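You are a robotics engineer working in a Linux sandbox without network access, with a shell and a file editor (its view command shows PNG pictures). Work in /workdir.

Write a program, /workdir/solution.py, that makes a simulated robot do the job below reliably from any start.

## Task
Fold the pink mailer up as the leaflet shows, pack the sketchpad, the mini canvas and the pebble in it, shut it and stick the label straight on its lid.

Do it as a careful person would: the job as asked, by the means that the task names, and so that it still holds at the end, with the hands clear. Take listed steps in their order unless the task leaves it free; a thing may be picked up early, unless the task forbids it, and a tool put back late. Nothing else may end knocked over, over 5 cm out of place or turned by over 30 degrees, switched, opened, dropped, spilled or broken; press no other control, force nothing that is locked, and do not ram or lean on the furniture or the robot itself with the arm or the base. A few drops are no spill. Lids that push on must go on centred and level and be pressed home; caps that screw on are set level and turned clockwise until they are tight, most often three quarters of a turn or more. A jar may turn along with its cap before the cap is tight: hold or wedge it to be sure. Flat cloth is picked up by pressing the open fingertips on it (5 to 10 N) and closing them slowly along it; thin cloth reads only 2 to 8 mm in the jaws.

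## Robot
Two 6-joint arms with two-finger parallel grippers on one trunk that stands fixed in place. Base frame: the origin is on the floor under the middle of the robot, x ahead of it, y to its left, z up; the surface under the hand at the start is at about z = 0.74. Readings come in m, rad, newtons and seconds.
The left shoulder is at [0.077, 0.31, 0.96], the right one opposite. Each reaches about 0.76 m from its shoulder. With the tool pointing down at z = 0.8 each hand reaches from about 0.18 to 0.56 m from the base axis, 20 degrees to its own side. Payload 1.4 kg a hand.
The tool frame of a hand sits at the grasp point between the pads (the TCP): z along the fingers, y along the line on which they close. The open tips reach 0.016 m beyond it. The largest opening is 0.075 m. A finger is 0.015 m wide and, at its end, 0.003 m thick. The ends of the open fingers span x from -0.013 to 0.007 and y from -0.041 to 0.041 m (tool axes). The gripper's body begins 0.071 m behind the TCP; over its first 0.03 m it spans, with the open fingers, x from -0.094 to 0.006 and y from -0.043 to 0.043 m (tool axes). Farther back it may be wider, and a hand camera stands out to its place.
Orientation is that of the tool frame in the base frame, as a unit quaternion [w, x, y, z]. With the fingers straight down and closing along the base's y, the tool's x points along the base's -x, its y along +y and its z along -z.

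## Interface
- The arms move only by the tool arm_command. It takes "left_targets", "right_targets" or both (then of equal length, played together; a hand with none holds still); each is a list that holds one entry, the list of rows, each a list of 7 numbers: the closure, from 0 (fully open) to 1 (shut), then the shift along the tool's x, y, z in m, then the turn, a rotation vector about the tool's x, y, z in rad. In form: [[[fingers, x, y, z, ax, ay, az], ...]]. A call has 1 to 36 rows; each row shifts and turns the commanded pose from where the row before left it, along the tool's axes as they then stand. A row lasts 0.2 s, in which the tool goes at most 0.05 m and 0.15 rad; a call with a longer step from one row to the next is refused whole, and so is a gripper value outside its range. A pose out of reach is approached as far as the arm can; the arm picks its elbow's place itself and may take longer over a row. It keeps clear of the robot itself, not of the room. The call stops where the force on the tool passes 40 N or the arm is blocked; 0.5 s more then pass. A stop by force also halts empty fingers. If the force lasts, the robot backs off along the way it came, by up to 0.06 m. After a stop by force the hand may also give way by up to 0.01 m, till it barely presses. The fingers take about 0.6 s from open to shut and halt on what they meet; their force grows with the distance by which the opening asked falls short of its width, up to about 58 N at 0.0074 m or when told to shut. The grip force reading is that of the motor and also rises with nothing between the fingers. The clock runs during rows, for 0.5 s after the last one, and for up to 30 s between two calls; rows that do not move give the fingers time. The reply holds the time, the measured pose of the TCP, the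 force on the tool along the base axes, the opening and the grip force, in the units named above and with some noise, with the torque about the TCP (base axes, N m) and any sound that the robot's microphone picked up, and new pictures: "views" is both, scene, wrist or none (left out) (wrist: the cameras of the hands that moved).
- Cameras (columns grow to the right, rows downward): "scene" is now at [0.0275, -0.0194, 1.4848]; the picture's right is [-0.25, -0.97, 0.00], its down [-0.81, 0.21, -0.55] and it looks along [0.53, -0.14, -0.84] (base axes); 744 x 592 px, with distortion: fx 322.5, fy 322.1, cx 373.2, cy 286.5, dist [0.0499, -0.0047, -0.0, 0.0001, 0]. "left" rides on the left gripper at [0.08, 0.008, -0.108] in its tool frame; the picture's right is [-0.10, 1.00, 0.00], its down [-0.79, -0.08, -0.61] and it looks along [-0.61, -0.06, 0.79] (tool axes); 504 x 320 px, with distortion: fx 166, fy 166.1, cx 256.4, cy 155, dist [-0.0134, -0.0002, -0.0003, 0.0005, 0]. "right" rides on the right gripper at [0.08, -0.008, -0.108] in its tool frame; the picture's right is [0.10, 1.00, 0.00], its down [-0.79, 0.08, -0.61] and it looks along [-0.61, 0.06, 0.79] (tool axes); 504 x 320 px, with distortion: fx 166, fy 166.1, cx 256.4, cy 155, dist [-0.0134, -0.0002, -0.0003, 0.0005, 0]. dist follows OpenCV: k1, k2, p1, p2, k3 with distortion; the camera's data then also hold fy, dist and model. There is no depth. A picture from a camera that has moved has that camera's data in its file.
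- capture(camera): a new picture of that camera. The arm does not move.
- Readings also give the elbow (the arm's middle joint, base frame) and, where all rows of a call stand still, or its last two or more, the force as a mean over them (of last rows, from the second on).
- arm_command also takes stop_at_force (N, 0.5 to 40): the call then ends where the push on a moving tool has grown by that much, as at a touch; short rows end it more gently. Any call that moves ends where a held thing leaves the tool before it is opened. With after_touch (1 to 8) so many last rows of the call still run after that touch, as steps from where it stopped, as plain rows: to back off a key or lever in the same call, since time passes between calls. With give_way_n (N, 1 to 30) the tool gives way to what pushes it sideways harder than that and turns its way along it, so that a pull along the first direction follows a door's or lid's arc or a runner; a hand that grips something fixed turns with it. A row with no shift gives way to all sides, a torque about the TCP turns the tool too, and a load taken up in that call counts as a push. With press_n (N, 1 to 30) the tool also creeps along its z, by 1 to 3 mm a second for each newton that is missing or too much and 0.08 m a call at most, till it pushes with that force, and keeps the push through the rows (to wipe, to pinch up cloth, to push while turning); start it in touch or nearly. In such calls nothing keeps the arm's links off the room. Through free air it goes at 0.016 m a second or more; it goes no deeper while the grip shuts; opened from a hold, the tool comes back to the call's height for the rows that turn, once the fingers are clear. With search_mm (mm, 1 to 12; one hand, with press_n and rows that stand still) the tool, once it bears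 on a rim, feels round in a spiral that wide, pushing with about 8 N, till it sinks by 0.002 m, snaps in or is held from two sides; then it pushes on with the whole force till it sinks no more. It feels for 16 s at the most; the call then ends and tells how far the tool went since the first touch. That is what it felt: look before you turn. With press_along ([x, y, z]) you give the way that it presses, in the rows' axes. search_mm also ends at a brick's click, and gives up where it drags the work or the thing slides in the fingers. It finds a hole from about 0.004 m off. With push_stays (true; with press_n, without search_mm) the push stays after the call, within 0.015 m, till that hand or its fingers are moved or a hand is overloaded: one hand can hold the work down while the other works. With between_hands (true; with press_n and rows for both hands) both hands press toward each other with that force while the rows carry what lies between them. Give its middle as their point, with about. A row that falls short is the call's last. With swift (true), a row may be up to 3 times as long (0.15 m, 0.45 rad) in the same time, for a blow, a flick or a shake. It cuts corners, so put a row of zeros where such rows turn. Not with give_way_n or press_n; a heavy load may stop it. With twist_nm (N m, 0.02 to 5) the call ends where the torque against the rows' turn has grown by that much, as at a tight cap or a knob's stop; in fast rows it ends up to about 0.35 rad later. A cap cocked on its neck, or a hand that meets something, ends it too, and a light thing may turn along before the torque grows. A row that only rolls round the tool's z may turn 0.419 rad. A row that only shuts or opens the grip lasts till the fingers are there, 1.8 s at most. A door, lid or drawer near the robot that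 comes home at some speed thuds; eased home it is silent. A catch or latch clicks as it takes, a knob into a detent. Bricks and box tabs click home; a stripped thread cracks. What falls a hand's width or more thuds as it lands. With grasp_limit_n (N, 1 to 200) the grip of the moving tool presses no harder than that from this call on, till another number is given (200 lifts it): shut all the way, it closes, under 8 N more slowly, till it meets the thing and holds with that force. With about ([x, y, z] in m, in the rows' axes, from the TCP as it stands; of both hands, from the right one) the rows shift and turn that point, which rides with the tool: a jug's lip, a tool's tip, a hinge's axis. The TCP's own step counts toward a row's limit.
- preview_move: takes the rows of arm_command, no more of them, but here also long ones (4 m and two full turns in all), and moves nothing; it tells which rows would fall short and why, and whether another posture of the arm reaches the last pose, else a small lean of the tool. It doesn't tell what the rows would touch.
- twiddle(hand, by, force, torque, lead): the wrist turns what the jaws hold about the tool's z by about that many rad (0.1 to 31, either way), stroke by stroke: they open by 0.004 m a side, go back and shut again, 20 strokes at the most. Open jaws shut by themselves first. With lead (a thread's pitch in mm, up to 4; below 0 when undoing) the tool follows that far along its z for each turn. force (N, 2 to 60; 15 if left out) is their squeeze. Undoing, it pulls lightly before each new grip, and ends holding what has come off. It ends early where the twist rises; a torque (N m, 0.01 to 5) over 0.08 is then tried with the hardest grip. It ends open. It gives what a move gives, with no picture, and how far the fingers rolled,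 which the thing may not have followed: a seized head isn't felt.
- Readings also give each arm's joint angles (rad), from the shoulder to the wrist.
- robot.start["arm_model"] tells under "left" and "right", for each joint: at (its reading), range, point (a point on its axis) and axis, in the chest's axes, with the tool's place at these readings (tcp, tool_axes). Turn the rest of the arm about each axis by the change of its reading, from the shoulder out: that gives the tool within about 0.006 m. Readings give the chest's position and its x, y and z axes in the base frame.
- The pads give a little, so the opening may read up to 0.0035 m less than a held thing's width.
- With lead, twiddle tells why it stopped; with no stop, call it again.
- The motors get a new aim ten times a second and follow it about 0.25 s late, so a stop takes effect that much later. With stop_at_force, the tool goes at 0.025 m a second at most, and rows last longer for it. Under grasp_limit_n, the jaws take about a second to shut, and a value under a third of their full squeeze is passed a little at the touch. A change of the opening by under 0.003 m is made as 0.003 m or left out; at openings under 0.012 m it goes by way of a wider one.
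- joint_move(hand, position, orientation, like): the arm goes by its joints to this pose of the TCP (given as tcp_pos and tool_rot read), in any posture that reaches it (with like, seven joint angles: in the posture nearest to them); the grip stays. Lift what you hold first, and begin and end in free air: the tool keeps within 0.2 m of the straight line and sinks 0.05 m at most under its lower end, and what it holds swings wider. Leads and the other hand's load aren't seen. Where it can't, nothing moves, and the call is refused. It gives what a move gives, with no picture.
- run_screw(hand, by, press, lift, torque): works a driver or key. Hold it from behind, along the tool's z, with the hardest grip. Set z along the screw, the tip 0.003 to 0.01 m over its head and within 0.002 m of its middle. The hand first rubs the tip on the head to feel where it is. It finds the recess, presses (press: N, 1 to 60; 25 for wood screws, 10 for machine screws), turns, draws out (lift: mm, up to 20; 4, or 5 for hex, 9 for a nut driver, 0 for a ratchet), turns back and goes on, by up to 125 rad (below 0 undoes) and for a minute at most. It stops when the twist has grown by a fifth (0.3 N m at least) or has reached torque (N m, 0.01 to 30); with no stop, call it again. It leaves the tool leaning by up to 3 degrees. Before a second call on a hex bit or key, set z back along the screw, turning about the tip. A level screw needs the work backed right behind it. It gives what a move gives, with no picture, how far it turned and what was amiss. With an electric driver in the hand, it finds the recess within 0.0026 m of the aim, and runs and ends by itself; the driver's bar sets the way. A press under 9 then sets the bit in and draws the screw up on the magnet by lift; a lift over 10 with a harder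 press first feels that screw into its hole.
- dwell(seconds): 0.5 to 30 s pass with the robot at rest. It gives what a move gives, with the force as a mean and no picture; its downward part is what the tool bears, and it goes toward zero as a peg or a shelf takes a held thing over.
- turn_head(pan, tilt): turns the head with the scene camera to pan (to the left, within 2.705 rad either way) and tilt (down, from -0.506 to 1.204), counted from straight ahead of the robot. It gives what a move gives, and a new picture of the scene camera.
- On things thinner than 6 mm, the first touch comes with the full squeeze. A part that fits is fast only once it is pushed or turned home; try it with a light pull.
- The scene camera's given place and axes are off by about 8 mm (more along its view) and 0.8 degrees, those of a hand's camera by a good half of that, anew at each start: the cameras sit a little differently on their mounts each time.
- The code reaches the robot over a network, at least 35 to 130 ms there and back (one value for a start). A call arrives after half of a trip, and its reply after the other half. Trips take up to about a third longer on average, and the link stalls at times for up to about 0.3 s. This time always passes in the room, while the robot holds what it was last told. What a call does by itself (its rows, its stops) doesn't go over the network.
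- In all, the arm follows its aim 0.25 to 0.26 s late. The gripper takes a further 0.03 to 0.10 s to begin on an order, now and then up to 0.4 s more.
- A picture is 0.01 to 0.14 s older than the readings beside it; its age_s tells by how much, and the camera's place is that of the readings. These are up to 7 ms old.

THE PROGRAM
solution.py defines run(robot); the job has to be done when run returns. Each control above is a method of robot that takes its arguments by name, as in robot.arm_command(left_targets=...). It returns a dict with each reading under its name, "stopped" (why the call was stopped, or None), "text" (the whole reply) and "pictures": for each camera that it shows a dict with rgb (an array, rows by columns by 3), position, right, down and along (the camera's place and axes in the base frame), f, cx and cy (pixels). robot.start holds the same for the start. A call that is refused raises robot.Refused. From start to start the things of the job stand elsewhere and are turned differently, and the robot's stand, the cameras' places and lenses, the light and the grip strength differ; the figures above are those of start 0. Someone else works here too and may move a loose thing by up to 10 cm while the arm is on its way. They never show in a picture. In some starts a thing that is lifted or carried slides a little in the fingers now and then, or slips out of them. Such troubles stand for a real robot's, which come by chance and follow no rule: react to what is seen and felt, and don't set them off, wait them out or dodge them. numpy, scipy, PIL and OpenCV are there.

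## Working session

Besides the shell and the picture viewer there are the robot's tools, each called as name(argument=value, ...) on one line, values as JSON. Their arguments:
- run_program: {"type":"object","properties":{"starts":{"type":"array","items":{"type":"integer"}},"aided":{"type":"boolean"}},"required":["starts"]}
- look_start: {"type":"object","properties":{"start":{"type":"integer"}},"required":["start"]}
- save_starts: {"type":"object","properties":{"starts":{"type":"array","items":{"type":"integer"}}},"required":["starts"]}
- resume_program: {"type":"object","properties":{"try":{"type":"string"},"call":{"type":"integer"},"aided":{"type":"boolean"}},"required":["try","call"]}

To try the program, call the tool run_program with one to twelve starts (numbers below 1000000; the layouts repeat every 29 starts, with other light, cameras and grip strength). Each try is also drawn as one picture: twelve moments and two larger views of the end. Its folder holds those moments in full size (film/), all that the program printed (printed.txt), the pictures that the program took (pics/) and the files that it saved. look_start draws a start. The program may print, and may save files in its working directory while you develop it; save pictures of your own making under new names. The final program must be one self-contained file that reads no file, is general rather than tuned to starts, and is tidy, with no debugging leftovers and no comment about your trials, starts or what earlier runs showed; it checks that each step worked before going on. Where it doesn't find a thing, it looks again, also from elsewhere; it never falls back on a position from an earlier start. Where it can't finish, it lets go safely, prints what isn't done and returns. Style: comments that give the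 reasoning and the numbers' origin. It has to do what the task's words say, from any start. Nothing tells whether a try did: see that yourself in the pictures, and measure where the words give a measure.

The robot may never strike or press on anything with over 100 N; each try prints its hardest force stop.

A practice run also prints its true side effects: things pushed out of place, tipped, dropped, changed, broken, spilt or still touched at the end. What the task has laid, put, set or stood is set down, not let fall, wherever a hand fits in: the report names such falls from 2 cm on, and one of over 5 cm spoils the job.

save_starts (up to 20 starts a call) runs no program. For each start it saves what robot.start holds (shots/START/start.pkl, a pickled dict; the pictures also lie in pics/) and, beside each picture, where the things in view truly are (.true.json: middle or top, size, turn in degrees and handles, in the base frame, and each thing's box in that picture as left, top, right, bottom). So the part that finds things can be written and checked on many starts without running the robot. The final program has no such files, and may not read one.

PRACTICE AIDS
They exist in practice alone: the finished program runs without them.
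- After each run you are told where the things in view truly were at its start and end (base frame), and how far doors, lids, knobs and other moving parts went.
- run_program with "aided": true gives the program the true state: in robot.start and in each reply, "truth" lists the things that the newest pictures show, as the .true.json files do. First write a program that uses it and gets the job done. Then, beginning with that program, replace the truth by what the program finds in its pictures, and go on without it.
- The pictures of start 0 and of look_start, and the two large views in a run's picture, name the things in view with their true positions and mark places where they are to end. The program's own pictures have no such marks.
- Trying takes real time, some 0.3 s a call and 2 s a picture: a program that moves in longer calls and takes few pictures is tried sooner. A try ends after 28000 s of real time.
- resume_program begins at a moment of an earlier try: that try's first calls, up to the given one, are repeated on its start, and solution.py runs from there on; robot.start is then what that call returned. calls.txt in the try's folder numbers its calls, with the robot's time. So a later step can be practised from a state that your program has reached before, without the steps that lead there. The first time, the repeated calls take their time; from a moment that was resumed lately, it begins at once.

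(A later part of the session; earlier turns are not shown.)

```bash
cd /workdir && cat src/kin.py src/motion.py
```

```text
import collections
import math
import re
import numpy as np
import cv2
from scipy.spatial.transform import Rotation as Rot

def unit(v):
    v = np.asarray(v, float)
    return v / np.linalg.norm(v)

def rot(v):
    return cv2.Rodrigues(np.asarray(v, float))[0]

def rotvec(R):
    return Rot.from_matrix(R).as_rotvec()

def pose(R=None, p=(0, 0, 0)):
    T = np.eye(4)
    if R is not None:
        T[:3, :3] = R
    T[:3, 3] = p
    return T

def inv(T):
    return pose(T[:3, :3].T, -T[:3, :3].T @ T[:3, 3])

def apply(T, P):
    return np.asarray(P, float) @ T[:3, :3].T + T[:3, 3]

def axes(z, x=None, y=None):
    z = unit(z)
    if x is not None:
        x = unit(np.asarray(x, float) - z * np.dot(x, z)); y = np.cross(z, x)
    else:
        y = unit(np.asarray(y, float) - z * np.dot(y, z)); x = np.cross(y, z)
    return np.column_stack([x, y, z])

class Chain:
    USED = [0, 1, 3, 4, 5, 6]
    def __init__(self, m, chest):
        self.at = np.array(m['at'])[self.USED]
        self.lim = np.array(m['range'])[self.USED]
        self.pt = apply(chest, np.array(m['point'])[self.USED])
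        self.ax = np.array(m['axis'])[self.USED] @ chest[:3, :3].T
        self.ax /= np.linalg.norm(self.ax, axis=1)[:, None]
        A = np.array(m['tool_axes']).T
        self.T0 = chest @ pose(axes(A[:, 2], x=A[:, 0]), m['tcp'])
    def fk(self, q, full=False):
        T = np.eye(4); pts = []; axs = []
        for a, p, d in zip(self.ax, self.pt, q - self.at):
            pts.append(T[:3, :3] @ p + T[:3, 3]); axs.append(T[:3, :3] @ a)
            R = rot(a * d)
            T = T @ pose(R, p - R @ p)
        T = T @ self.T0
        return (T, np.array(pts), np.array(axs)) if full else T
    def jac(self, q):
        T, pts, axs = self.fk(q, True)
        return T, np.vstack([np.cross(axs, T[:3, 3] - pts).T, axs.T])
    def ik(self, G, q, n=40):
        q = np.array(q, float)
        W = np.array([1, 1, 1, .2, .2, .2])
        for _ in range(n):
            T, J = self.jac(q)
            e = np.r_[G[:3, 3] - T[:3, 3], cv2.Rodrigues(G[:3, :3] @ T[:3, :3].T)[0].ravel()] * W
            if np.linalg.norm(e) < 2e-5: break
            J = J * W[:, None]
            d = J.T @ np.linalg.solve(J @ J.T + (1e-5 + .05 * e @ e) * np.eye(6), e)
            q = np.clip(q + d * min(1, .5 / np.abs(d).max()), self.lim[:, 0], self.lim[:, 1])
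        return q, np.linalg.norm(e)

def sin(a): return math.sin(math.radians(a))
def cos(a): return math.cos(math.radians(a))
def polar(r, a):
    return np.array([r * cos(a), r * sin(a)])

class Unreachable(Exception):
    pass

STIFF = np.array([80., 80., 80., 10., 10., 10.])
DEAD = np.array([.004, .011, .009, .005, .007, .006])
OPEN = 0.075
TIP = np.array([.001, 0, .016])
HAND = np.array([[-.044, 0, -.166], [-.044, 0, -.125], [-.044, 0, -.085], [.08, 0, -.108], [-.022, 0, -.04], [-.003, 0, 0]])
BALLS = np.array([.06, .05, .04, .063, .047, .044, .047, .05, .022, .03, .006])

def read_pose(r, side):
    w, x, y, z = r[side + '_tool_rot']
    return pose(Rot.from_quat([x, y, z, w]).as_matrix(), r[side + '_tcp_pos'])

def between(A, B, u):
    return pose(A[:3, :3] @ rot(u * rotvec(A[:3, :3].T @ B[:3, :3])), A[:3, 3] + u * (B[:3, 3] - A[:3, 3]))

def steps(A, B, shift, turn):
    return max(1, math.ceil(np.linalg.norm(B[:3, 3] - A[:3, 3]) / shift - 1e-6),
               math.ceil(np.linalg.norm(rotvec(A[:3, :3].T @ B[:3, :3])) / turn - 1e-6))

class Way:
    """A waypoint: the pose of one point of the hand, the jaws' opening and the force wanted there."""
    def __init__(self, tip, at, grip, push=(0, 0, 0), speed=0.2, turn=0.65, wait=0):
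        self.tip, self.at, self.grip = tip, np.asarray(at, float), grip
        self.push, self.speed, self.turn, self.wait, self.rows = np.asarray(push, float), speed, turn, wait, None

    @property
    def tcp(self):
        return self.tip @ pose(p=-self.at)

def way(F, tip, cam, lean=(0, 0), finger=None, gap=OPEN, grip=None, push=(0, 0, 0), back=0, **pace):
    lx, ly = np.radians(lean)
    R = rot([0, lx, 0]) @ rot([-ly, 0, 0]) @ axes([0, 0, -1], x=cam)
    side = 0 if finger is None else np.sign(R[:, 1] @ finger)
    return Way(F @ pose(R, tip), TIP + [0, side * gap / 2, -back], gap if grip is None else grip,
               F[:3, :3] @ np.asarray(push, float), **pace)

def pair(F, a, b, cam, lean, share=0, grip=None, push=(0, 0, 0), **pace):
    """The waypoint with one fingertip at a and the other at b; the push acts at that share of the way from a to b."""
    a, b = np.asarray(a, float), np.asarray(b, float)
    gap, line = np.linalg.norm(b - a), unit(b - a)
    R = axes(np.cross(line, cam) * -np.sign(np.cross(line, cam)[2]), x=np.cross(np.cross(line, cam), line))
    R = R @ rot([0, -np.radians(np.dot(lean, unit(np.r_[R[:2, 0], 0]))), 0])
    return Way(F @ pose(R, a + share * (b - a)), TIP + [0, (share - .5) * gap * np.sign(R[:, 1] @ line), 0],
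               gap if grip is None else grip, F[:3, :3] @ np.asarray(push, float), **pace)

class Arm:
    def __init__(self, side, start):
        self.side = side
        self.chain = Chain(start['arm_model'][side], pose(np.array(start['chest axes']).T, start['chest position']))
        self.error, self.slack = np.eye(4), np.array([.006] * 3 + [.05] * 3)
        self.mount, self.offsets = mount_of(start, side), []
        self.read(start)
        self.rebase(self.T, self.q, self.opening)

    def read(self, r):
        self.T = read_pose(r, self.side) @ self.error
        self.q = np.array(r[self.side + '_joint angles'])[Chain.USED]
        self.force = np.array(r[self.side + '_force'])
        self.opening = r[self.side + '_opening']
        self.squeeze = r[self.side + '_finger_force']

    def rebase(self, T, q, grip):
        self.cmd, self.grip, self.q_aim, self.lead = T.copy(), grip, q.copy(), np.zeros(6)
        self.aim = Way(T @ pose(p=TIP), TIP, grip)

    def row(self, grip, goal):
        step = self.error @ inv(self.cmd) @ goal @ inv(self.error)
        self.grip, self.cmd = grip, goal
        return [float(np.clip(1 - grip / OPEN, 0, 1))] + step[:3, 3].tolist() + rotvec(step[:3, :3]).tolist()

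    def resume(self, queue):
        """The rest of a move that was stopped, led in from where the hand has been left."""
        (grip, goal), self.cmd = queue[0], self.T
        count = steps(self.T, goal, .03, .12)
        return [(grip, between(self.T, goal, (k + 1) / count)) for k in range(count)] + queue[1:]

    def correct(self, change):
        """The hand has been seen to lie off by this much (tool axes) from where it was thought to be."""
        self.error, self.chain.T0 = self.error @ change, self.chain.T0 @ change
        self.T, self.cmd = self.T @ change, self.cmd @ change
        self.aim.tip = self.aim.tcp @ change @ pose(p=self.aim.at)

    def solve(self, T, q):
        q, miss = self.chain.ik(T, q)
        if miss > 5e-4:
            raise Unreachable('%s hand: %s' % (self.side, np.round(T[:3, 3], 3)))
        return q

    def posture(self, T):
        """Joint angles for T with the elbow up and the wrist unflipped."""
        q = self.chain.at
        for u in (.33, .67):
            q, _ = self.chain.ik(between(self.chain.T0, T, u), q, 6)
        return self.solve(T, q)

    def balls(self, q):
        """Centres of the balls (radii BALLS) that stand for forearm, wrist, gripper and camera."""
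        T, p, _ = self.chain.fk(q, True)
        return np.vstack([p[2], (2 * p[2] + p[3]) / 3, (p[2] + 2 * p[3]) / 3, p[3], p[4], apply(T, HAND)])

    def body_gap(self, q):
        P = self.balls(q)[3:]
        P[:, 1] = -abs(P[:, 1])
        shelf = np.linalg.norm(np.maximum(0, np.maximum([-1, -.461, .847] - P, P - [.201, .461, .86])), axis=1)
        return (shelf - [.063, .047, .044, .047, .009, -.002, .018, -.01]).min()

    def give(self, q, at, push):
        """How far the joints yield (rad) when the tool point at pushes with push."""
        T, J = self.chain.jac(q)
        return (np.cross(J[3:].T, T[:3, :3] @ at) + J[:3].T) @ push / STIFF

    def check(self, w, q, other):
        q = self.solve(w.tcp, q)
        qc = q + self.give(q, w.at, w.push)
        if min((qc - self.chain.lim[:, 0]).min(), (self.chain.lim[:, 1] - qc).min()) < .04:
            raise Unreachable('joint limit')
        if self.body_gap(qc) < .008:
            raise Unreachable('trunk')
        for joints in (q, qc):
            apart = np.linalg.norm(self.balls(joints)[:, None] - other.balls(other.q_aim)[None], axis=2)
            if (apart - BALLS[:, None] - BALLS).min() < .005:
                raise Unreachable('other arm')
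        return q

    def plan(self, ways):
        """-> list of (opening, commanded pose), and the state at the end."""
        out, q, last, A, grip = [], self.q_aim, self.cmd, self.aim, self.aim.grip
        lead = np.clip(self.lead + 2 * (q - self.q), -DEAD, DEAD)
        for B in ways:
            n = B.rows or max(min(steps(T, B.tip, B.speed * .2, B.turn * .2) for T in (A.tip, A.tcp @ pose(p=B.at))),
                    math.ceil(abs(B.grip - A.grip) / .03), math.ceil(np.linalg.norm(B.push - A.push) / 8))
            for u in np.arange(1, n + 1) / n:
                T = between(A.tip, B.tip, u) @ pose(p=-(A.at + u * (B.at - A.at)))
                q1 = self.solve(T, q)
                lead = np.clip(lead + 3 * (q1 - q), -DEAD, DEAD)
                q = q1
                give = self.give(q, A.at + u * (B.at - A.at), A.push + u * (B.push - A.push))
                qc = np.clip(q + lead + give, self.chain.lim[:, 0] + .01, self.chain.lim[:, 1] - .01)
                C = self.chain.fk(qc) @ inv(self.chain.fk(q)) @ T
                g = A.grip + u * (B.grip - A.grip)
                if u == 1 or min(abs(g - grip), abs(g - B.grip)) >= .004:
                    grip = g
                m = steps(last, C, .048, .145)
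                out += [(grip, between(last, C, (k + 1) / m)) for k in range(m)]
                last = C
            out += [out[-1]] * B.wait
            A = B
        return out, (A, q, lead)

class Rig:
    def __init__(self, robot):
        self.robot = robot
        self.reply = robot.start
        self.rehearsing = False
        self.left, self.right = Arm('left', robot.start), Arm('right', robot.start)
        self.arms = (self.left, self.right)

    def note(self, r):
        self.reply = r
        for a in self.arms:
            a.read(r)
        return r

    def play(self, moves, squeeze=None):
        plans = {arm: arm.plan(ways) for arm, ways in moves.items()}
        queues = {arm: rows for arm, (rows, _) in plans.items()}
        while queues:
            count = min(36, max(map(len, queues.values())))
            kw = {'grasp_limit_n': squeeze} if squeeze and len(queues) == 1 else {}
            for a, queue in queues.items():
                kw[a.side + '_targets'] = [[a.row(*step) for step in (queue + queue[-1:] * count)[:count]]]
            r = self.note(self.robot.arm_command(**kw))
            # Card that slides out from between the pads ends a call as a lost grip does, and both hands stop pushing.
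            slipped = re.search(r'row (\d+).*left the tool', r['stopped'] or '')
            if slipped:
                print('SLIP')
                queues = {a: a.resume(queues.get(a, [])[int(slipped[1]):] or [(a.grip, a.cmd)]) for a in self.arms}
            elif r['stopped'] or 'out of reach' in r['text']:
                for a in self.arms if r['stopped'] else queues:
                    a.rebase(a.T, a.q, a.grip)
                for arm in moves: trace(self, arm)
                raise Unreachable(r['stopped'] or r['text'][r['text'].index('out of reach'):][:160])
            else:
                queues = {a: queue[count:] for a, queue in queues.items() if queue[count:]}
        for arm, (_, state) in plans.items():
            arm.aim, arm.q_aim, arm.lead = state
            trace(self, arm)

    def other(self, arm):
        return self.left if arm is self.right else self.right

    def feasible(self, step, *args):
        """Goes through a step without moving, and tells whether all its waypoints are within reach."""
        saved = [(a.q_aim, a.opening) for a in self.arms], self.rehearsing
        self.rehearsing = True
        try:
            step(self, *args)
            return True
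        except Unreachable as e:
            self.why = str(e)
            return False
        finally:
            for a, state in zip(self.arms, saved[0]):
                a.q_aim, a.opening = state
            self.rehearsing = saved[1]

    def first(self, step, options):
        """Carries a step out with the first of the argument lists that is within reach."""
        for args in options:
            if self.feasible(step, *args):
                if not self.rehearsing: print(step.__name__, [a.side if isinstance(a, Arm) else a for a in args])
                return step(self, *args)
            if self.robot.fake and not self.rehearsing: print('  no', [a for a in args if not isinstance(a, Arm)], self.why)
        raise Unreachable(step.__name__ + ': ' + self.why)

    def move(self, arm, *ways, squeeze=None):
        if self.rehearsing:
            for w in ways:
                arm.q_aim, arm.opening = arm.check(w, arm.q_aim, self.other(arm)), 2 * abs(w.at[1])
            return
        self.play({arm: ways}, squeeze)

    def together(self, *pairs, rows=3):
        """Both hands go through their waypoints, given as (left, right), in step."""
        for both in pairs:
            for arm, w in zip(self.arms, both):
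                w.rows = rows
                if self.rehearsing:
                    self.move(arm, w)
        if not self.rehearsing:
            self.play(dict(zip(self.arms, zip(*pairs))))

    def clasp(self, arm, opening, squeeze=200):
        """Moves the jaws alone; such a row lasts till they are there."""
        if not self.rehearsing:
            self.note(self.robot.arm_command(grasp_limit_n=squeeze, **{arm.side + '_targets': [[arm.row(opening, arm.cmd)]]}))
            arm.aim.grip = opening
            trace(self, arm)

    def jump(self, arm, W):
        T = W.tcp
        if self.rehearsing:
            arm.q_aim = arm.check(W, arm.posture(T), self.other(arm))
            return
        q, told = arm.posture(T), T @ inv(arm.error)
        x, y, z, w = Rot.from_matrix(told[:3, :3]).as_quat()
        self.note(self.robot.joint_move(hand=arm.side, position=told[:3, 3].tolist(), orientation=[w, x, y, z],
                                        like=np.insert(q, 2, 0).tolist()))
        arm.rebase(T, q, arm.aim.grip)
        trace(self, arm)
```

```bash
cd /workdir && cat src/model.py src/sight.py
```

```text
TABLE = 0.74
CARD = 0.003

def panels():
    """name: (parent, a point of the crease, the way the panel extends from it, free edges as chains of points), in mm."""
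    corner = lambda x, y, r: [(x - r + r * cos(a), y - r + r * sin(a)) for a in (0, 22.5, 45, 67.5, 90)]
    mirrored = lambda chain: [(-x, y) for x, y in chain[::-1]]
    notch = [(10 * cos(a), -122 + 10 * sin(a)) for a in (0, 30, 60)]
    front = [(90, -122)] + notch
    tuck = [(77.5, 236.6)] + corner(77.5, 295, 20)
    out = {'base': (None, (0, 0), (0, 1), [[p] for p in ((93.1, -59), (93.1, 59), (-93.1, 59), (-93.1, -59))]),
           'front': ('base', (0, -59), (0, -1), [[(90, -59)], front + [(0, -112)] + mirrored(front), [(-90, -59)]]),
           'back': ('base', (0, 59), (0, 1), [[p] for p in ((90, 59), (90, 121.5), (-90, 121.5), (-90, 59))]),
           'lid': ('back', (0, 121.5), (0, 1), [[p] for p in ((82, 121.5), (82, 236.6), (-82, 236.6), (-82, 121.5))]),
           'tuck': ('lid', (0, 236.6), (0, 1), [tuck + mirrored(tuck)])}
    ear = [(90, 61), (145.7, 61), (145.7, 104), (122, 120), (90, 120)]
    wing = [(82, 125), (100, 133), (117, 146), (130, 160), (137, 174), (137, 212), (82, 230)]
    for s in (-1, 1):
        for name, parent, x, chains in [
                ('front ear', 'front', 90, [[(x, -y) for x, y in ear]]), ('back ear', 'back', 90, [ear]),
                ('outer', 'base', 93.1, [[(93.1, -60.5), (156.3, -60.5)], [(156.3, 60.5), (93.1, 60.5)]]),
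                ('top', ('outer', s), 156.3, [[p] for p in ((156.3, -60.5), (163.1, -56), (163.1, 56), (156.3, 60.5))]),
                ('inner', ('top', s), 163.1, [[(163.1, -56), (225.2, -54), (225.2, 54), (163.1, 56)]]),
                ('wing', 'lid', 82, [wing])]:
            out[name, s] = (parent, (s * x, 0), (s, 0), [[(s * px, py) for px, py in c] for c in chains])
    return out

PANELS = panels()
NAMES = list(PANELS)
OUTLINES = [np.vstack(p[3]) / 1000 for p in PANELS.values()]
SLOTS = [[(s * x, t * y) for x, y in ((85, 20), (85, 44), (88.5, 44), (88.5, 20), (85, 20))] for s in (-1, 1) for t in (-1, 1)]

def inside(P, outline):
    """Which of the points lie within the polygon (by counting crossings)."""
    a, b = outline, np.roll(outline, 1, axis=0)
    x, y = P[:, :1], P[:, 1:2]
    crosses = (a[:, 1] > y) != (b[:, 1] > y)
    return (crosses & (x < a[:, 0] + (y - a[:, 1]) * (b[:, 0] - a[:, 0]) / (b[:, 1] - a[:, 1] + 1e-12))).sum(axis=1) % 2 == 1

def edge_samples(step=.004):
    """Points along all cut edges: their panel, their place on the flat blank and the normal that leaves the card."""
    panel, place, normal = [], [], []
    for i, name in enumerate(NAMES):
        for chain in SLOTS if name == 'base' else PANELS[name][3]:
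            chain = np.array(chain) / 1000
            for a, b in zip(chain, chain[1:]):
                count = round(np.linalg.norm(b - a) / step - .2)
                n = unit([b[1] - a[1], a[0] - b[0]])
                if inside(((a + b) / 2 + .001 * n)[None], chain if name == 'base' else OUTLINES[i])[0] != (name == 'base'):
                    n = -n
                for u in (np.arange(count) + 1) / (count + 1):
                    panel.append(i), place.append([*(a + u * (b - a)), 0]), normal.append([*n, 0])
    return np.array(panel), np.array(place), np.array(normal)

def panel_poses(angles):
    """The pose of each panel's middle plane in the mailer's frame, for the creases' angles (degrees, in the order of NAMES)."""
    poses = {}
    for (name, (parent, point, way_out, _)), angle in zip(PANELS.items(), angles):
        R = rot(np.radians(angle) * np.array([way_out[1], -way_out[0], 0.]))
        p = np.array([*point, 0]) / 1000
        poses[name] = poses[parent] @ pose(R, p - R @ p) if parent else pose(p=[0, 0, CARD / 2])
    return np.array(list(poses.values()))

def on_table(x, y, yaw):
    return pose(rot([0, 0, math.radians(yaw)]), [x, y, TABLE])

class View:
    """A picture with its camera."""
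    def __init__(self, picture):
        self.rgb = np.asarray(picture['rgb'], np.float32)
        self.pose = pose(axes(picture['along'], x=picture['right']), picture['position'])
        self.focal = np.array([picture['f'], picture.get('fy', picture['f'])])
        self.centre = np.array([picture['cx'], picture['cy']])
        self.dist = np.array(picture.get('dist', np.zeros(5)), float)
        soft = cv2.GaussianBlur(self.rgb, (0, 0), .8)
        self.grey = soft.mean(axis=2)
        self.magenta = soft[..., 0] + soft[..., 2] - 2 * soft[..., 1]
        self.hue = self.magenta / (3 * self.grey + 20)

    def pixels(self, P):
        """Where points, given in the camera's frame, show in the picture."""
        p = np.clip(P[..., :2] / np.maximum(P[..., 2:], .01), -2.5, 2.5)
        r = (p * p).sum(axis=-1, keepdims=True)
        return self.centre + self.focal * p * (1 + self.dist[0] * r + self.dist[1] * r * r)

    def rays(self, uv):
        p = d = (np.asarray(uv, float) - self.centre) / self.focal
        for _ in range(5):
            r = (p * p).sum(axis=-1, keepdims=True)
            p = d / (1 + self.dist[0] * r + self.dist[1] * r * r)
        return np.concatenate([p, np.ones_like(p[..., :1])], axis=-1)

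    def sample(self, image, uv):
        uv = uv.astype(np.float32)
        return cv2.remap(image, uv[..., 0], uv[..., 1], cv2.INTER_LINEAR, borderMode=cv2.BORDER_REPLICATE)

    def holds(self, uv, margin=3):
        return ((uv > margin) & (uv < np.array(self.grey.shape[::-1]) - 1 - margin)).all(axis=-1)

PINK = 0.07
EDGE_PANEL, EDGE_PLACE, EDGE_NORMAL = edge_samples()

def first_hit(poses, rays):
    """How far along each ray from the camera the nearest panel lies (poses in the camera's frame)."""
    depth = np.full(len(rays), np.inf)
    for T, outline in zip(poses, OUTLINES):
        t = T[:3, 3] @ T[:3, 2] / (rays @ T[:3, 2] + 1e-12)
        hit = (t > .02) & (t < depth)
        hit[hit] = inside((t[hit, None] * rays[hit] - T[:3, 3]) @ T[:3, :2], outline)
        depth[hit] = t[hit]
    return depth

def edges_in_view(view, poses):
    """The samples that should show as a border of pink: (indices, places on the face turned to the camera, image normals)."""
    T = poses[EDGE_PANEL]
    put = lambda P: np.einsum('nij,nj->ni', T[:, :3, :3], P) + T[:, :3, 3]
    sight = put(EDGE_PLACE)
    facing = -(T[:, :3, 2] * sight).sum(axis=1) / np.linalg.norm(sight, axis=1)
    place = EDGE_PLACE + np.sign(facing)[:, None] * [0, 0, CARD / 2]
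    P = put(place)
    uv = view.pixels(P)
    along = view.pixels(put(place + .001 * np.cross(EDGE_NORMAL, [0, 0, 1]))) - uv
    across = view.pixels(put(place + .001 * EDGE_NORMAL)) - uv
    normal = along[:, ::-1] * [1, -1] / (np.linalg.norm(along, axis=1, keepdims=True) + 1e-9)
    normal *= np.sign((normal * across).sum(axis=1, keepdims=True))
    free = first_hit(poses, P / P[:, 2:]) > P[:, 2] - .002
    open_beyond = np.isinf(first_hit(poses, view.rays(uv + 2 * normal))) | (EDGE_PANEL == 0)
    cut_shows = ((view.pixels(put(2 * EDGE_PLACE - place)) - uv) * normal).sum(axis=1) > 1.2
    keep = np.flatnonzero((P[:, 2] > .04) & view.holds(uv) & free & (open_beyond | cut_shows) & (abs(facing) > .08))
    return keep, place[keep], normal[keep]

def borders(view, uv, normal, reach):
    """Looks along each normal for the nearest place where pink ends; -> distances in px (nan: none, or hidden by a hand)."""
    offsets = np.arange(-reach - 2, reach + 2.5, .5)
    line = uv[:, None] + offsets[:, None] * normal[:, None]
    magenta, hue, grey = (view.sample(image, line) for image in (view.magenta, view.hue, view.grey))
    fall = magenta[:, 2:-6] - magenta[:, 6:-2]
    before, after = hue[:, :-8], np.minimum(hue[:, 6:-2], hue[:, 8:])
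    peak = np.zeros_like(fall, bool)
    peak[:, 1:-1] = (fall[:, 1:-1] >= fall[:, :-2]) & (fall[:, 1:-1] > fall[:, 2:])
    good = peak & (before > PINK) & (after < .62 * before) & (fall > 8) & view.holds(line[:, 4:-4])
    best = np.where(good, abs(offsets[4:-4]), np.inf).argmin(axis=1).clip(1, fall.shape[1] - 2)
    rows = np.arange(len(uv))
    a, b, c = (fall[rows, best + k] for k in (-1, 0, 1))
    found = offsets[4 + best] + .25 * (a - c) / np.minimum(a - 2 * b + c, -1e-6)
    return np.where(good[rows, best], found, np.nan)

def align(view, poses_for, sigma, reaches=(28, 28, 20, 14, 9, 6, 4, 3)):
    """Finds the changes (of spread sigma) that lay the model's edges on the picture's.

    poses_for(changes) gives the panels in the camera's frame. """
    x, active = np.zeros(len(sigma)), np.flatnonzero(sigma)
    for reach in reaches:
        keep, place, normal = edges_in_view(view, poses_for(x))
        if len(keep) < 20:
            return Fit(x, sigma, 0, 0, None)
        def image(x):
            T = poses_for(x)[EDGE_PANEL[keep]]
            return view.pixels(np.einsum('nij,nj->ni', T[:, :3, :3], place) + T[:, :3, 3])
        uv = image(x)
        gap = borders(view, uv, normal, reach)
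        seen = np.isfinite(gap)
        J = np.column_stack([((image(x + .01 * sigma[k] * np.eye(len(x))[k]) - uv) * normal).sum(axis=1) * 100 for k in active])[seen]
        step, scale = np.zeros(len(active)), reach / 2
        for _ in range(6):
            weight = 1 / (1 + ((gap[seen] - J @ step) / scale) ** 2) ** 2 / (scale ** 2 * 4 + 1)
            H = J.T @ (weight[:, None] * J) + np.eye(len(active))
            step = np.linalg.solve(H, J.T @ (weight * gap[seen]) - x[active] / sigma[active])
            scale = max(.8 * scale, .7)
        x[active] += step * sigma[active]
    spread = sigma.copy()
    spread[active] *= np.sqrt(np.diag(np.linalg.inv(H)))
    hits = np.zeros(len(keep), bool)
    hits[seen] = abs(gap[seen] - J @ step) < 1.3
    uv = image(x)
    # Where neither pink nor the green table lies on the card's side of an edge, an arm hides it.
    misses = ~hits & (abs(view.sample(view.hue, (uv - 1.5 * normal)[None])[0]) > .045)
    return Fit(x, spread, hits.sum(), misses.sum(), (keep, uv, hits, misses))

Fit = collections.namedtuple('Fit', 'change spread hits misses info')

def cover(view, poses):
    """Pink pixels less green ones within the model's silhouette."""
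    mask = np.zeros(view.hue.shape, np.uint8)
    for T, outline in zip(poses, OUTLINES):
        ring = np.concatenate([np.linspace(a, b, 4, endpoint=False) for a, b in zip(outline, np.roll(outline, -1, axis=0))])
        cv2.fillPoly(mask, [np.round(4 * view.pixels(ring @ T[:3, :2].T + T[:3, 3])).astype(np.int32)], 1, shift=2)
    hue = view.hue[mask > 0]
    return (hue > PINK).sum() - (hue < -.045).sum()

def finger_offset(view, tool, opening):
    """Where the camera really sits on its hand: the shift (tool axes) that lays the fingers' outline on the picture.

    Returns the shift and the share of the outline that was found."""
    # The outline of a finger's last 20 mm as its camera sees it: (x, distance from the pad's plane, z) in mm.
    chain = np.array(FINGER) / 1000
    place, along = [], []
    for side in (-1, 1):
        points = chain * [1, side, 1] + [0, side * opening / 2, 0]
        for a, b, count in zip(points, points[1:], FINGER_N):
            place += [a + u * (b - a) for u in (np.arange(count) + .5) / count]
            along += [side * unit(b - a)] * count
    place, along, to_camera = np.array(place), np.array(along), inv(view.pose) @ tool
    image = lambda shift, P=place: view.pixels(apply(to_camera, P - shift))
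    normal = (image(0, place + .001 * along) - image(0))[:, ::-1] * [1, -1]
    normal /= np.linalg.norm(normal, axis=1, keepdims=True)
    light = np.log(view.grey + 10)
    rise = lambda uv, n: view.sample(light, uv + n) - view.sample(light, uv - n)
    # A coarse search over image shifts first, since the mount may be off by more than a fingertip's width.
    grid = np.mgrid[-10:10.5:.5, -10:10.5:.5].reshape(2, -1).T
    best = grid[np.minimum(rise(image(0) + grid[:, None], normal), .3).sum(axis=1).argmax()]
    shift, offsets = np.zeros(3), np.arange(-2.5, 2.6, .1)
    for _ in range(4):
        uv = image(shift) + best
        line = uv[:, None] + offsets[:, None] * normal[:, None]
        slope = view.sample(view.grey, line + .7 * normal[:, None]) - view.sample(view.grey, line - .7 * normal[:, None])
        gap = offsets[slope.argmax(axis=1)]
        weight = (slope.max(axis=1) > 6) / (1 + gap ** 2) ** 2
        J = np.column_stack([((image(shift + 1e-4 * e) - image(shift)) * normal).sum(axis=1) * 1e4 for e in np.eye(3)])
        shift = shift + np.linalg.solve(J.T @ (weight[:, None] * J) + 4e3 * np.eye(3), J.T @ (weight * (gap + normal @ best)))
        best = np.zeros(2)
    return shift, (weight > .5).mean(), (uv, weight > .5, gap)

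FINGER = [(-20, .7, -1), (-4, .3, 14.5), (6.5, .25, 16), (6.5, 3.1, 16), (6.5, 6.8, -4)]
FINGER_N = (8, 5, 3, 10)

def shift(x):
    return pose(rot(x[3:6]), x[:3])

class Mailer:
    """What is known of the mailer: its place on the table and its creases' angles."""
    def __init__(self, x, y, yaw):
        self.place, self.angle = np.array([x, y, yaw], float), dict.fromkeys(NAMES, 0.)

    @property
    def frame(self):
        return on_table(*self.place)

    def fit(self, view, hand, mount, slack, slide, loose, guesses):
        """Fits place, angles and the camera's own error; of the guesses for the angles, the best one wins."""
        sigma = np.r_[slack, slide, slide, 400 * slide, 0, [loose.get(name, 1.5) for name in NAMES[1:]]]
        best = None
        for guess in guesses:
            angles = np.array([guess.get(name, self.angle[name]) for name in NAMES], float)
            def poses_for(x):
                return inv(hand @ shift(x) @ mount) @ on_table(*self.place + x[6:9]) @ panel_poses(angles + x[9:])
            fit = align(view, poses_for, sigma)
            score = fit.hits - fit.misses + cover(view, poses_for(fit.change)) / 15
            if best is None or score > best[0]:
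                best = score, fit, angles
        return best[1:]

def look(G, arm, slide=.004, loose={}, guesses=({},)):
    """Takes a picture with a hand's camera and brings that hand's error and the mailer up to date."""
    if G.rehearsing or G.robot.fake:
        return True
    view = View(G.robot.capture(camera=arm.side)['pictures'][arm.side])
    told = view.pose @ inv(arm.mount)
    if arm.opening > .03 and len(arm.offsets) < 5:
        offset, share, _ = finger_offset(view, told, arm.opening)
        if share > .9:
            arm.offsets.append(offset)
    mount = pose(p=np.median(arm.offsets, axis=0) if arm.offsets else (0, 0, 0)) @ arm.mount
    box = G.box
    fit, angles = box.fit(view, told @ arm.error, mount, arm.slack, slide, loose, guesses)
    good = fit.hits > 50 and fit.misses < fit.hits
    if good:
        arm.correct(shift(fit.change))
        arm.slack = np.array([.002] * 3 + [.015] * 3)
        box.place += fit.change[6:9]
        box.angle = dict(zip(NAMES, angles + fit.change[9:]))
        box.spread = dict(zip(NAMES, fit.spread[9:]))
    trace_look(G, arm, view, fit, loose, good)
    return good
```

```bash
cd /workdir && cat src/dev.py src/shut.py exp.py mk.sh d.sh dry.py
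```

```text
import pickle
_LOG=open('log.txt','w')
def print(*a):
    _LOG.write(' '.join(str(x) for x in a)+'\n'); _LOG.flush()
import time
_T0=time.time()
def f3(v, k=1000): return '[' + ' '.join('%.0f' % (k * x) for x in v) + ']'
_TR=open('trace.pkl','wb')
BULK=np.array([[x,y,z] for x in (-.094,.006) for y in (-.043,.043) for z in (-.071,-.101)]+[[x,y,z] for x in (.06,.1) for y in (-.025,.025) for z in (-.09,-.125)])
def trace(rig,a):
    o=rig.left if a is rig.right else rig.right; aim=a.aim.tcp
    pickle.dump(dict(side=a.side,t=rig.reply['t'],cmd=a.cmd,aim=aim,T=a.T,q=a.q,qa=a.q_aim,F=a.force,M=rig.reply[a.side+'_moment'],push=a.aim.push,lead=a.lead),_TR); _TR.flush()
    low=apply(aim,BULK)[:,2].min(); tip=apply(a.T,a.aim.at); M=rig.robot.mailer() if 'pink mailer' in rig.robot.tr else np.eye(4); R=M[:3,:3].T
    snd=[l for l in rig.reply['text'].split('\n') if not l.startswith(('t:','left_','right_','chest','head','left joints','right joints'))]
    print(' .%d'%rig.robot.n,a.side[0],f3(apply(inv(M),tip)),'e',f3(R@(tip-a.aim.tip[:3,3])),f3(R@rotvec(a.T[:3,:3]@aim[:3,:3].T),57.3),'F',f3(R@a.force,1),'g%.1f/%.0f'%(a.opening*1000,a.squeeze),'LOW %.3f'%low if low<.748 else '',' '.join(snd)[:150])
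class Rec:
    """Logs every call and reply (without pixels)."""
    def __init__(S,robot):
        S._r=robot; S.start=robot.start; S.Refused=robot.Refused; S._f=open('rec.pkl','wb'); S.tr={}; S.n=0; S._log('start',{},robot.start)
        S.fake=type(robot).__name__=='Fake'
    def _log(S,n,k,r):
        d={a:b for a,b in r.items() if a!='pictures'}
        d['pictures']={c:{a:b for a,b in p.items() if a!='rgb'} for c,p in r.get('pictures',{}).items()}
        for t in r.get('truth') or []: S.tr[t['name']]=t
        S.fresh={TRUE[t['name'][12:]] for t in r.get('truth') or [] if t['name'][12:] in TRUE}
        pickle.dump((n,k,d),S._f); S._f.flush()
    def __getattr__(S,n):
        f=getattr(S._r,n)
        def g(**k):
            r=f(**k); S.n+=1; S._log(n,k,r); return r
        return g
    def mailer(S):
        m=S.tr['pink mailer']; return pose(rot([0,0,math.radians(m['yaw'])]),[m['centre'][0],m['centre'][1],0.74])
    def angles(S,*cams):
        o={}
        for c in cams or ('scene',):
            for t in S.capture(camera=c).get('truth',[]):
                if 'now' in t: o[''.join(w[0] for w in t['name'][12:].split()).upper()]=round(t['now'])
                if t['name']=='pink mailer': o['m']='%s/%s/%s'%(f3(t['centre']),t['yaw'],t['tilt'])
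        return ' '.join('%s=%s'%kv for kv in sorted(o.items()) if kv[1]!=0)
DOWN = axes([0,0,-1], x=[-1,0,0])

def _say(G,txt,*cams):
    if not G.rehearsing: print(txt,G.robot.angles(*cams))
Rig.say=_say
def park(G,A):
    s=1 if A is G.left else -1
    G.jump(A,way(np.eye(4),[.3,s*.42,.93],(-1,0,0)))
_G=[]
def guarded(f):
    def run(robot):
        try: f(robot)
        except Unreachable as e: print('STOP',e)
        if _G: _G[0].mark('end')
        print('real %.0f'%(time.time()-_T0))
    return run
def lift_off(G,A,h=.18):
    d=A.T[:3,:3].T@[0,0,h/5]
    if not G.robot.fake: G.note(G.robot.arm_command(**{A.side+'_targets':[[[float(np.clip(1-A.opening/OPEN,0,1)),*d.tolist(),0,0,0]]*5]}))

TRUE={'front wall':'front','back wall':'back','lid':'lid','tuck flap':'tuck'}
for _w,_s in(('left',-1),('right',1)):
    for _a,_b in {'front ear':'front ear','back ear':'back ear','outer wall':'outer','wall top':'top','inner wall':'inner','lid wing':'wing'}.items(): TRUE[_w+' '+_a]=(_b,_s)
def short(n): return n if isinstance(n,str) else 'LR'[n[1]>0]+''.join(w[0] for w in n[0].split())
def true_angles(G): return {TRUE[k[12:]]:t['now'] for k,t in G.robot.tr.items() if k[12:] in TRUE and 'now' in t}
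def mount_of(start,side):
    if start.get('t',0)==0 and side in start['pictures']: return inv(read_pose(start,side))@View(start['pictures'][side]).pose
    return np.array(MOUNTS[side])
def trace_look(G,arm,view,fit,loose,good):
    ta=true_angles(G); m=G.robot.tr.get('pink mailer'); b=G.box
    d='' if m is None else 'dm[%.0f %.0f %.0f]'%((b.place[0]-m['centre'][0])*1000,(b.place[1]-m['centre'][1])*1000,b.place[2]-m['yaw'])
    fresh=G.robot.fresh
    print('look%d'%G.robot.n,'s' if arm is None else arm.side[0],'' if good else 'BAD','%d/%d'%(fit.hits,fit.misses),d,'' if arm is None else 'E'+f3(arm.error[:3,3])+f3(rotvec(arm.error[:3,:3]),57.3),
          ' '.join('%s=%.0f'%(short(n),b.angle[n])+('(%.0f)'%ta[n] if n in fresh else '') for n in NAMES[1:] if n in loose or (n in fresh and abs(ta[n]-b.angle[n])>5)))
    im=cv2.resize(view.rgb[...,::-1].astype(np.uint8),None,fx=1.5,fy=1.5,interpolation=cv2.INTER_CUBIC)
    if fit.info:
        for p,h,ms in zip(*fit.info[1:]): cv2.circle(im,tuple(np.round(((p+.5)*1.5-.5)*16).astype(int).tolist()),16,(0,255,255) if h else (0,0,255) if ms else (255,0,0),-1,cv2.LINE_AA,4)
    cv2.imwrite('look%03d.jpg'%G.robot.n,im)
def from_truth(G,**angles):
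    G.robot.angles('scene'); m=G.robot.tr['pink mailer']; G.box=Mailer(*m['centre'][:2],m['yaw'])
    for k,v in angles.items():
        for n in NAMES:
            if short(n)==k or short(n)[1:]==k: G.box.angle[n]=v
    if not G.robot.fake: G.box.angle.update(true_angles(G))
MOUNTS={'left': [[-0.09759, -0.78486, -0.61194, 0.08115], [0.99523, -0.07753, -0.05929, 0.00749], [-0.00091, -0.6148, 0.78868, -0.10753], [0.0, 0.0, 0.0, 1.0]], 'right': [[0.0964, -0.78617, -0.61044, 0.08009], [0.99534, 0.07689, 0.05815, -0.00848], [0.00122, -0.61321, 0.78992, -0.10788], [0.0, 0.0, 0.0, 1.0]]}
STATE=None
_MK=open('marks.pkl','wb')
def _mark(G,name):
    if G.rehearsing: return
    n=G.robot.n+G.robot.base
    arms=[{k:(vars(v) if k=='aim' else v) for k,v in vars(a).items() if k!='chain'} for a in G.arms]
    extra={k:v for k,v in vars(G).items() if k not in('robot','reply','left','right','arms','box','rehearsing')}
    pickle.dump(dict(name=name,n=n,arms=arms,box=vars(G.box),extra=extra,tr=G.robot.tr),_MK); _MK.flush(); print('MARK',name,n)
Rig.mark=_mark
def begin(robot,base=0):
    robot=Rec(robot); robot.base=STATE['n'] if STATE else base
    if STATE and robot.fake:
        for d in STATE['arms']:
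            f=robot._r; f.T[d['side']]=d['cmd']@inv(d['error']); f.q[d['side']]=f.ch[d['side']].ik(f.T[d['side']],d['q'])[0]
    G=Rig(robot); _G.append(G)
    if STATE:
        for a,d in zip(G.arms,STATE['arms']):
            vars(a).update(d); a.aim=Way(None,TIP,0); vars(a.aim).update(d['aim']); a.chain.T0=a.chain.T0@a.error; a.grip=d.get('grip',a.aim.grip)
        G.box=Mailer(0,0,0); vars(G.box).update(STATE['box']); vars(G).update(STATE['extra']); robot.tr=dict(STATE['tr'],**({} if robot.fake else robot.tr))
    return G

def on_lid(lid, along, depth=0):
    """(Y, Z) of the point so far along the lid from its hinge and so deep on its inner side."""
    return np.array([.059 - along * sin(lid) - depth * cos(lid), .064 + along * cos(lid) - depth * sin(lid)])

def on_wing(s, lid, wing, along, r, off):
    return np.r_[s * (.082 + r * cos(wing) + off * sin(wing)), on_lid(lid, along, r * sin(wing) - off * cos(wing))]

def on_tuck(lid, tuck, r, off=0):
    return on_lid(lid, .1151 + r * cos(tuck) + off * sin(tuck), r * sin(tuck) - off * cos(tuck))

def fold_wing(G, A, s, lean):
    box = G.box
    def W(wing, off=.005, r=.036, force=0, up=0, lid=0, **k):
        return way(box.frame, on_wing(s, lid, wing, .044 + up, r, off), FRONT, (s * lean, np.interp(wing, (20, 90), (0, -22))), gap=0,
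                   push=force * np.array([-s * sin(wing), -cos(wing), 0]), **k)
    G.jump(A, W(0, .025, .09, up=.05))
    G.move(A, W(0, .022, speed=.1), *[W(a, force=3, lid=np.interp(a, (0, 30, 90), (0, 8, 0)), speed=.07) for a in range(0, 131, 13)], W(130, force=5, wait=1))
    G.say('wing', A.side)
    G.move(A, W(100), W(65, .008), W(55, .03, up=.03), W(40, .05, .06, up=.07))
    G.say('wing rest', A.side)
    if not G.rehearsing: box.angle['wing', s] = 68

def fold_tuck(G, A, X, cam, pitch, last):
    box = G.box
    def W(lid, tuck, r=.026, gap=0, press=0, **k):
        F = box.frame @ pose(rot([np.radians(lid + tuck), 0, 0]), [X, *on_tuck(lid, tuck, r)])
        return way(F, (0, 0, 0), (cam, 0, 0), (cam * pitch, 0), gap=gap, push=press * np.array([0, -sin(tuck), -cos(tuck)]), **k)
    lid = box.angle['lid']
    G.jump(A, W(lid, 0, .1))
    G.move(A, W(lid, 0, .085, .05, wait=1), squeeze=200)
    look(G, A, .008, loose={'lid': 5, 'tuck': 4})
    lid = box.angle['lid']
    G.move(A, W(lid, 0, gap=.045, speed=.1))
    G.clasp(A, 0)
    G.move(A, W(lid, 0, press=5), W(18, 0, press=6, turn=.4), W(36, 0, press=6, turn=.4))
    G.say('swung', A.side)
    G.move(A, W(18, 18, press=6), W(0, 36, press=6), *[W(-12, a, press=6, turn=.5) for a in np.linspace(60, last + 12, 3)])
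    G.say('tuck', A.side)
    G.move(A, W(0, 46, press=2), W(0, 46, gap=.03), W(0, 46, .09, .03), W(0, 20, .13, .03))
    G.say('tuck rest', A.side)
    if not G.rehearsing: box.angle['tuck'] = 45

def at_corner(box, s, lid, lean, wing=100, off=0, force=0, **k):
    """One fingertip behind the lid and the other against the wing, the hand leaning outwards."""
    p = np.r_[s * (.068 + off), on_lid(lid, .078, -.002 - off / 2)]
    q = on_wing(s, lid, wing, .078, .036, .003 + off)
    up = np.r_[0, on_lid(lid / 2, 1) - on_lid(0, 0)]
    line = unit(q - p)
    R = axes(-np.cross(np.cross(line, up * cos(lean) + [s * sin(lean), 0, 0]), line), y=line * s)
    return Way(box.frame @ pose(R, (p + q) / 2), TIP, np.linalg.norm(q - p), box.frame[:3, :3] @ [-s * force, 0, 0], **k)

def lower_lid(G, lean):
    box = G.box
    both = lambda lid, *a, **k: [at_corner(box, s, lid, lean, *a, **k) for s in (-1, 1)]
    for A, w in zip(G.arms, both(box.angle['lid'], 70, .07)):
        G.jump(A, w)
    G.together(both(box.angle['lid'], 70, .05))
    for A in G.arms:
        look(G, A, .008, loose={'lid': 5, 'tuck': 6, ('wing', -1): 6, ('wing', 1): 6})
    lid = box.angle['lid']
    G.together(both(lid, 70, .02), both(lid, 70), both(lid, 85, force=1), both(lid, force=3))
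    G.say('pinched', 'left', 'right')
    G.together(*[both(a, force=3) for a in np.linspace(lid, 40, 4)[1:]])
    G.say('forty', 'left', 'right')
    G.together(both(48, force=3), both(55, force=2))
    G.say('in', 'left', 'right')
    G.together(both(55, 88), both(55, 80, .01), both(55, 80, .06))
    G.say('free', 'left', 'right')

def pack(G, A, name, turn, pitch, X):
    place, width = G.items[name]
    across = X != 0
    def W(F, up, gap, **k):
        return way(F, [0, .003, .0035 + .005 * sin(pitch) + up], FRONT, (0, -pitch), gap=gap, **k)
    F = on_table(*place[:2], place[2] + turn) @ pose(p=[0, 0, .006])
    slot = lambda X: G.box.frame @ pose(rot([0, 0, -np.pi / 2 * across]), [X, -.004, CARD])
    G.jump(A, W(F, .1, OPEN))
    G.move(A, W(F, .03, width + .02), W(F, .012, width + .018, speed=.08, wait=1), squeeze=200)
    G.move(A, trimmed(G, A, W(F, 0, width + .018, speed=.04)))
    G.clasp(A, 0, 15)
    G.move(A, W(F, .03, 0, speed=.1), W(F, .14, 0))
    G.jump(A, W(slot(X * .88), .14, 0))
    G.move(A, W(slot(X * .88), .1, 0, wait=1))
    look(G, A, .008, loose={'lid': 5})
    G.move(A, W(slot(X * .88), .07, 0, wait=1))
    G.move(A, trimmed(G, A, W(slot(X * .88), .026, 0, speed=.08)))
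    G.move(A, W(slot(X * 1.04), .024, 0, speed=.04), W(slot(X * 1.04), 0, 0, speed=.04, push=DOWNWARD(2)))
    G.clasp(A, width + .008)
    G.move(A, W(slot(X), .03, width + .008, speed=.08), W(slot(X), .14, width + .008))
    G.say('packed', A.side)
@guarded
def run(robot):
    G=begin(robot); L,R=G.arms
    if G.robot.fake: G.box.place[:]=(.432,-.136,-91)
    let=G.first(hold_side,[(L,-1,-.02,p) for p in (-25,-32,-40)])
    G.first(fold_wing,[(R,1,a) for a in (40,30,50)])
    park(G,R); let(); park(G,L)
    let=G.first(hold_side,[(R,1,-.02,p) for p in (-25,-32,-40)])
    G.first(fold_wing,[(L,-1,a) for a in (40,30,50)])
    park(G,L); let(); park(G,R); G.mark('wings')
    G.robot.angles('scene'); t=G.robot.tr
    G.items={n:((*t[n]['centre'][:2],t[n]['yaw']),w) for n,w in (('sketchpad',.052),('mini canvas',.05),('pebble',.052))}
    G.first(pack,[(L,'sketchpad',a,p,0) for p in (28,35) for a in (0,180)])
    G.first(pack,[(L,'mini canvas',a,p,.0598) for p in (25,32) for a in (0,90,180,270)])
    G.first(pack,[(L,'pebble',a,p,-.0588) for p in (8,15,22) for a in range(0,360,30)])
    park(G,L); G.mark('packed')
    G.first(fold_tuck,[(R,.03,c,p,a) for a in (85,78,70) for p in (0,20) for c in (1,-1)])
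    park(G,R); G.mark('tuck')
    G.first(lower_lid,[(a,) for a in (45,38,52,30)])
#!/bin/bash
# development build; optional argument RUN:mark embeds that checkpoint
cd /workdir
cat src/kin.py src/motion.py src/model.py src/sight.py src/dev.py src/fold.py src/shut.py exp.py > solution.py
[ $# = 1 ] && python3 - "$1" <<'P'
import sys,glob,pickle,base64
r,name=sys.argv[1].split(':'); run=glob.glob('runs/%s_*'%r)[0]; f=open(run+'/marks.pkl','rb'); got=None
while True:
    try: m=pickle.load(f)
    except EOFError: break
    if m['name']==name: got=m
open('solution.py','a').write('\nimport base64\nSTATE=pickle.loads(base64.b64decode(%r))\n'%base64.b64encode(pickle.dumps(got)).decode())
print('resume',run[5:],'call',got['n'])
P
python3 -m py_compile solution.py && echo built
#!/bin/bash
cd /workdir; for s in "$@"; do echo "dry $s"; python3 dry.py $s 2>&1 | grep -E "FAIL|tight|BODY|ARMS|Error|Unreach|line" | cut -c1-150| head -${N:-6}; grep LOW log.txt | cut -c1-120 | head -3; done
"""Kinematics-only stand-in for the robot: checks reach of a program offline."""
import sys, pickle, json, numpy as np
exec(open('src/kin.py').read())
def truth(i):
    t={}
    for c in ['scene','left','right']:
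        for x in json.load(open(f'shots/{i}/pics/000_{c}.true.json'))['things']: t[x['name']]=x
    import os
    if os.environ.get('MAILER'):
        x,y,a=map(float,os.environ['MAILER'].split(',')); t['pink mailer']['centre'][:2]=[x,y]; t['pink mailer']['yaw']=a
    return list(t.values())
RAD=np.array([.05,.05,.06,.05,.04,.063,.044,.047,.047,.05,.022,.03,.006])
RADB=np.array([.063,.044,.047,.047,.009,-.002,.018,-.01])
def spheres(ch,q):
    T,p,a=ch.fk(q,True); sh,el,wr,yw=p[1],p[2],p[3],p[4]
    return np.array([sh+(el-sh)*u for u in (.3,.6)]+[el]+[el+(wr-el)*u for u in (.33,.66)]+[wr,apply(T,[-.044,0,-.166]),yw]+list(apply(T,[[-.044,0,-.125],[-.044,0,-.085],[.08,0,-.108],[-.022,0,-.04],[-.003,0,0]])))
def arm_gap(ch,q):
    A,B=spheres(ch['left'],q['left']),spheres(ch['right'],q['right'])
    return (np.linalg.norm(A[:,None]-B[None],axis=2)-RAD[:,None]-RAD[None]).min()
def body_gap(ch,q):
    P=spheres(ch,q)[5:]; P[:,1]=-abs(P[:,1]); lo=np.array([-1,-.461,.847]); hi=np.array([.201,.461,.86])
    d1=np.linalg.norm(np.maximum(0,np.maximum(lo-P,P-hi)),axis=1)
    d2=np.hypot(np.maximum(0,np.hypot(P[:,0]-.06,P[:,1]+.3)-.086),np.maximum(0,np.maximum(.88-P[:,2],P[:,2]-.938)))
    return (np.minimum(np.minimum(d1,d2),np.hypot(P[:,0],P[:,1])-.08)-RADB).min()
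class Fake:
    class Refused(Exception): pass
    def __init__(S,i,verbose=True):
        S.start=pickle.load(open(f'shots/{i}/start.pkl','rb')); S.start['truth']=truth(i); r=S.start
        chest = pose(np.array(r['chest axes']).T, r['chest position'])
        S.ch={s:Chain(r['arm_model'][s],chest) for s in ('left','right')}
        S.q={s:S.ch[s].at.copy() for s in S.ch}; S.T={s:S.ch[s].fk(S.q[s]) for s in S.ch}
        S.n=0; S.v=verbose; S.g={'left':0,'right':0}
    def reply(S,stopped=None):
        r=dict(S.start); r['stopped']=stopped; r['text']=''; r['t']=S.n
        for s in S.ch:
            x,y,z,w=Rot.from_matrix(S.T[s][:3,:3]).as_quat()
            r[s+'_tcp_pos']=S.T[s][:3,3].tolist(); r[s+'_tool_rot']=[w,x,y,z]
            r[s+'_joint angles']=np.insert(S.q[s],2,0).tolist()
        return r
    def arm_command(S,left_targets=None,right_targets=None,stop_at_force=None,**k):
        S.n+=1; stopped=None
        for s,rows in (('left',left_targets),('right',right_targets)):
            if not rows: continue
            worst=0; margin=9; cb=ca=9
            for row in rows[0]:
                S.T[s]=S.T[s]@pose(rot(row[4:]),row[1:4])
                S.q[s],e=S.ch[s].ik(S.T[s],S.q[s]); worst=max(worst,e)
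                m=np.minimum(S.q[s]-S.ch[s].lim[:,0],S.ch[s].lim[:,1]-S.q[s]); margin=min(margin,m.min())
                o=0.0375*(1-row[0])
                if stop_at_force and apply(S.T[s],[[0,o,.016],[0,-o,.016]])[:,2].min()<0.741: stopped='force'; break
                cb=min(cb,body_gap(S.ch[s],S.q[s])); ca=min(ca,arm_gap(S.ch,S.q))
            _,pts,_=S.ch[s].fk(S.q[s],True)
            if S.v: sys.stdout.write('%d %s tcp %s q %s wrist %s %s\n'%(S.n,s[0],np.round(S.T[s][:3,3],3),np.round(S.q[s],2),np.round(pts[3],2),'FAIL %.3f'%worst if worst>1e-3 else ('tight' if margin<.1 else '')+(' BODY %.3f'%cb if cb<.015 else '')+(' ARMS %.3f'%ca if ca<.015 else '')))
        return S.reply(stopped)
    def joint_move(S,hand,position,orientation,like=None):
        w,x,y,z=orientation; S.T[hand]=pose(Rot.from_quat([x,y,z,w]).as_matrix(),position); S.q[hand]=S.ch[hand].ik(S.T[hand],np.array(like)[Chain.USED])[0]; S.n+=1
        return S.reply()
    def capture(S,**k): return S.reply()
    def dwell(S,**k): return S.reply()
    def turn_head(S,**k): return S.reply()
    def preview_move(S,**k): return S.reply()
if __name__=='__main__':
    g={}; exec(open('solution.py').read(),g); g['run'](Fake(int(sys.argv[1])))
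```

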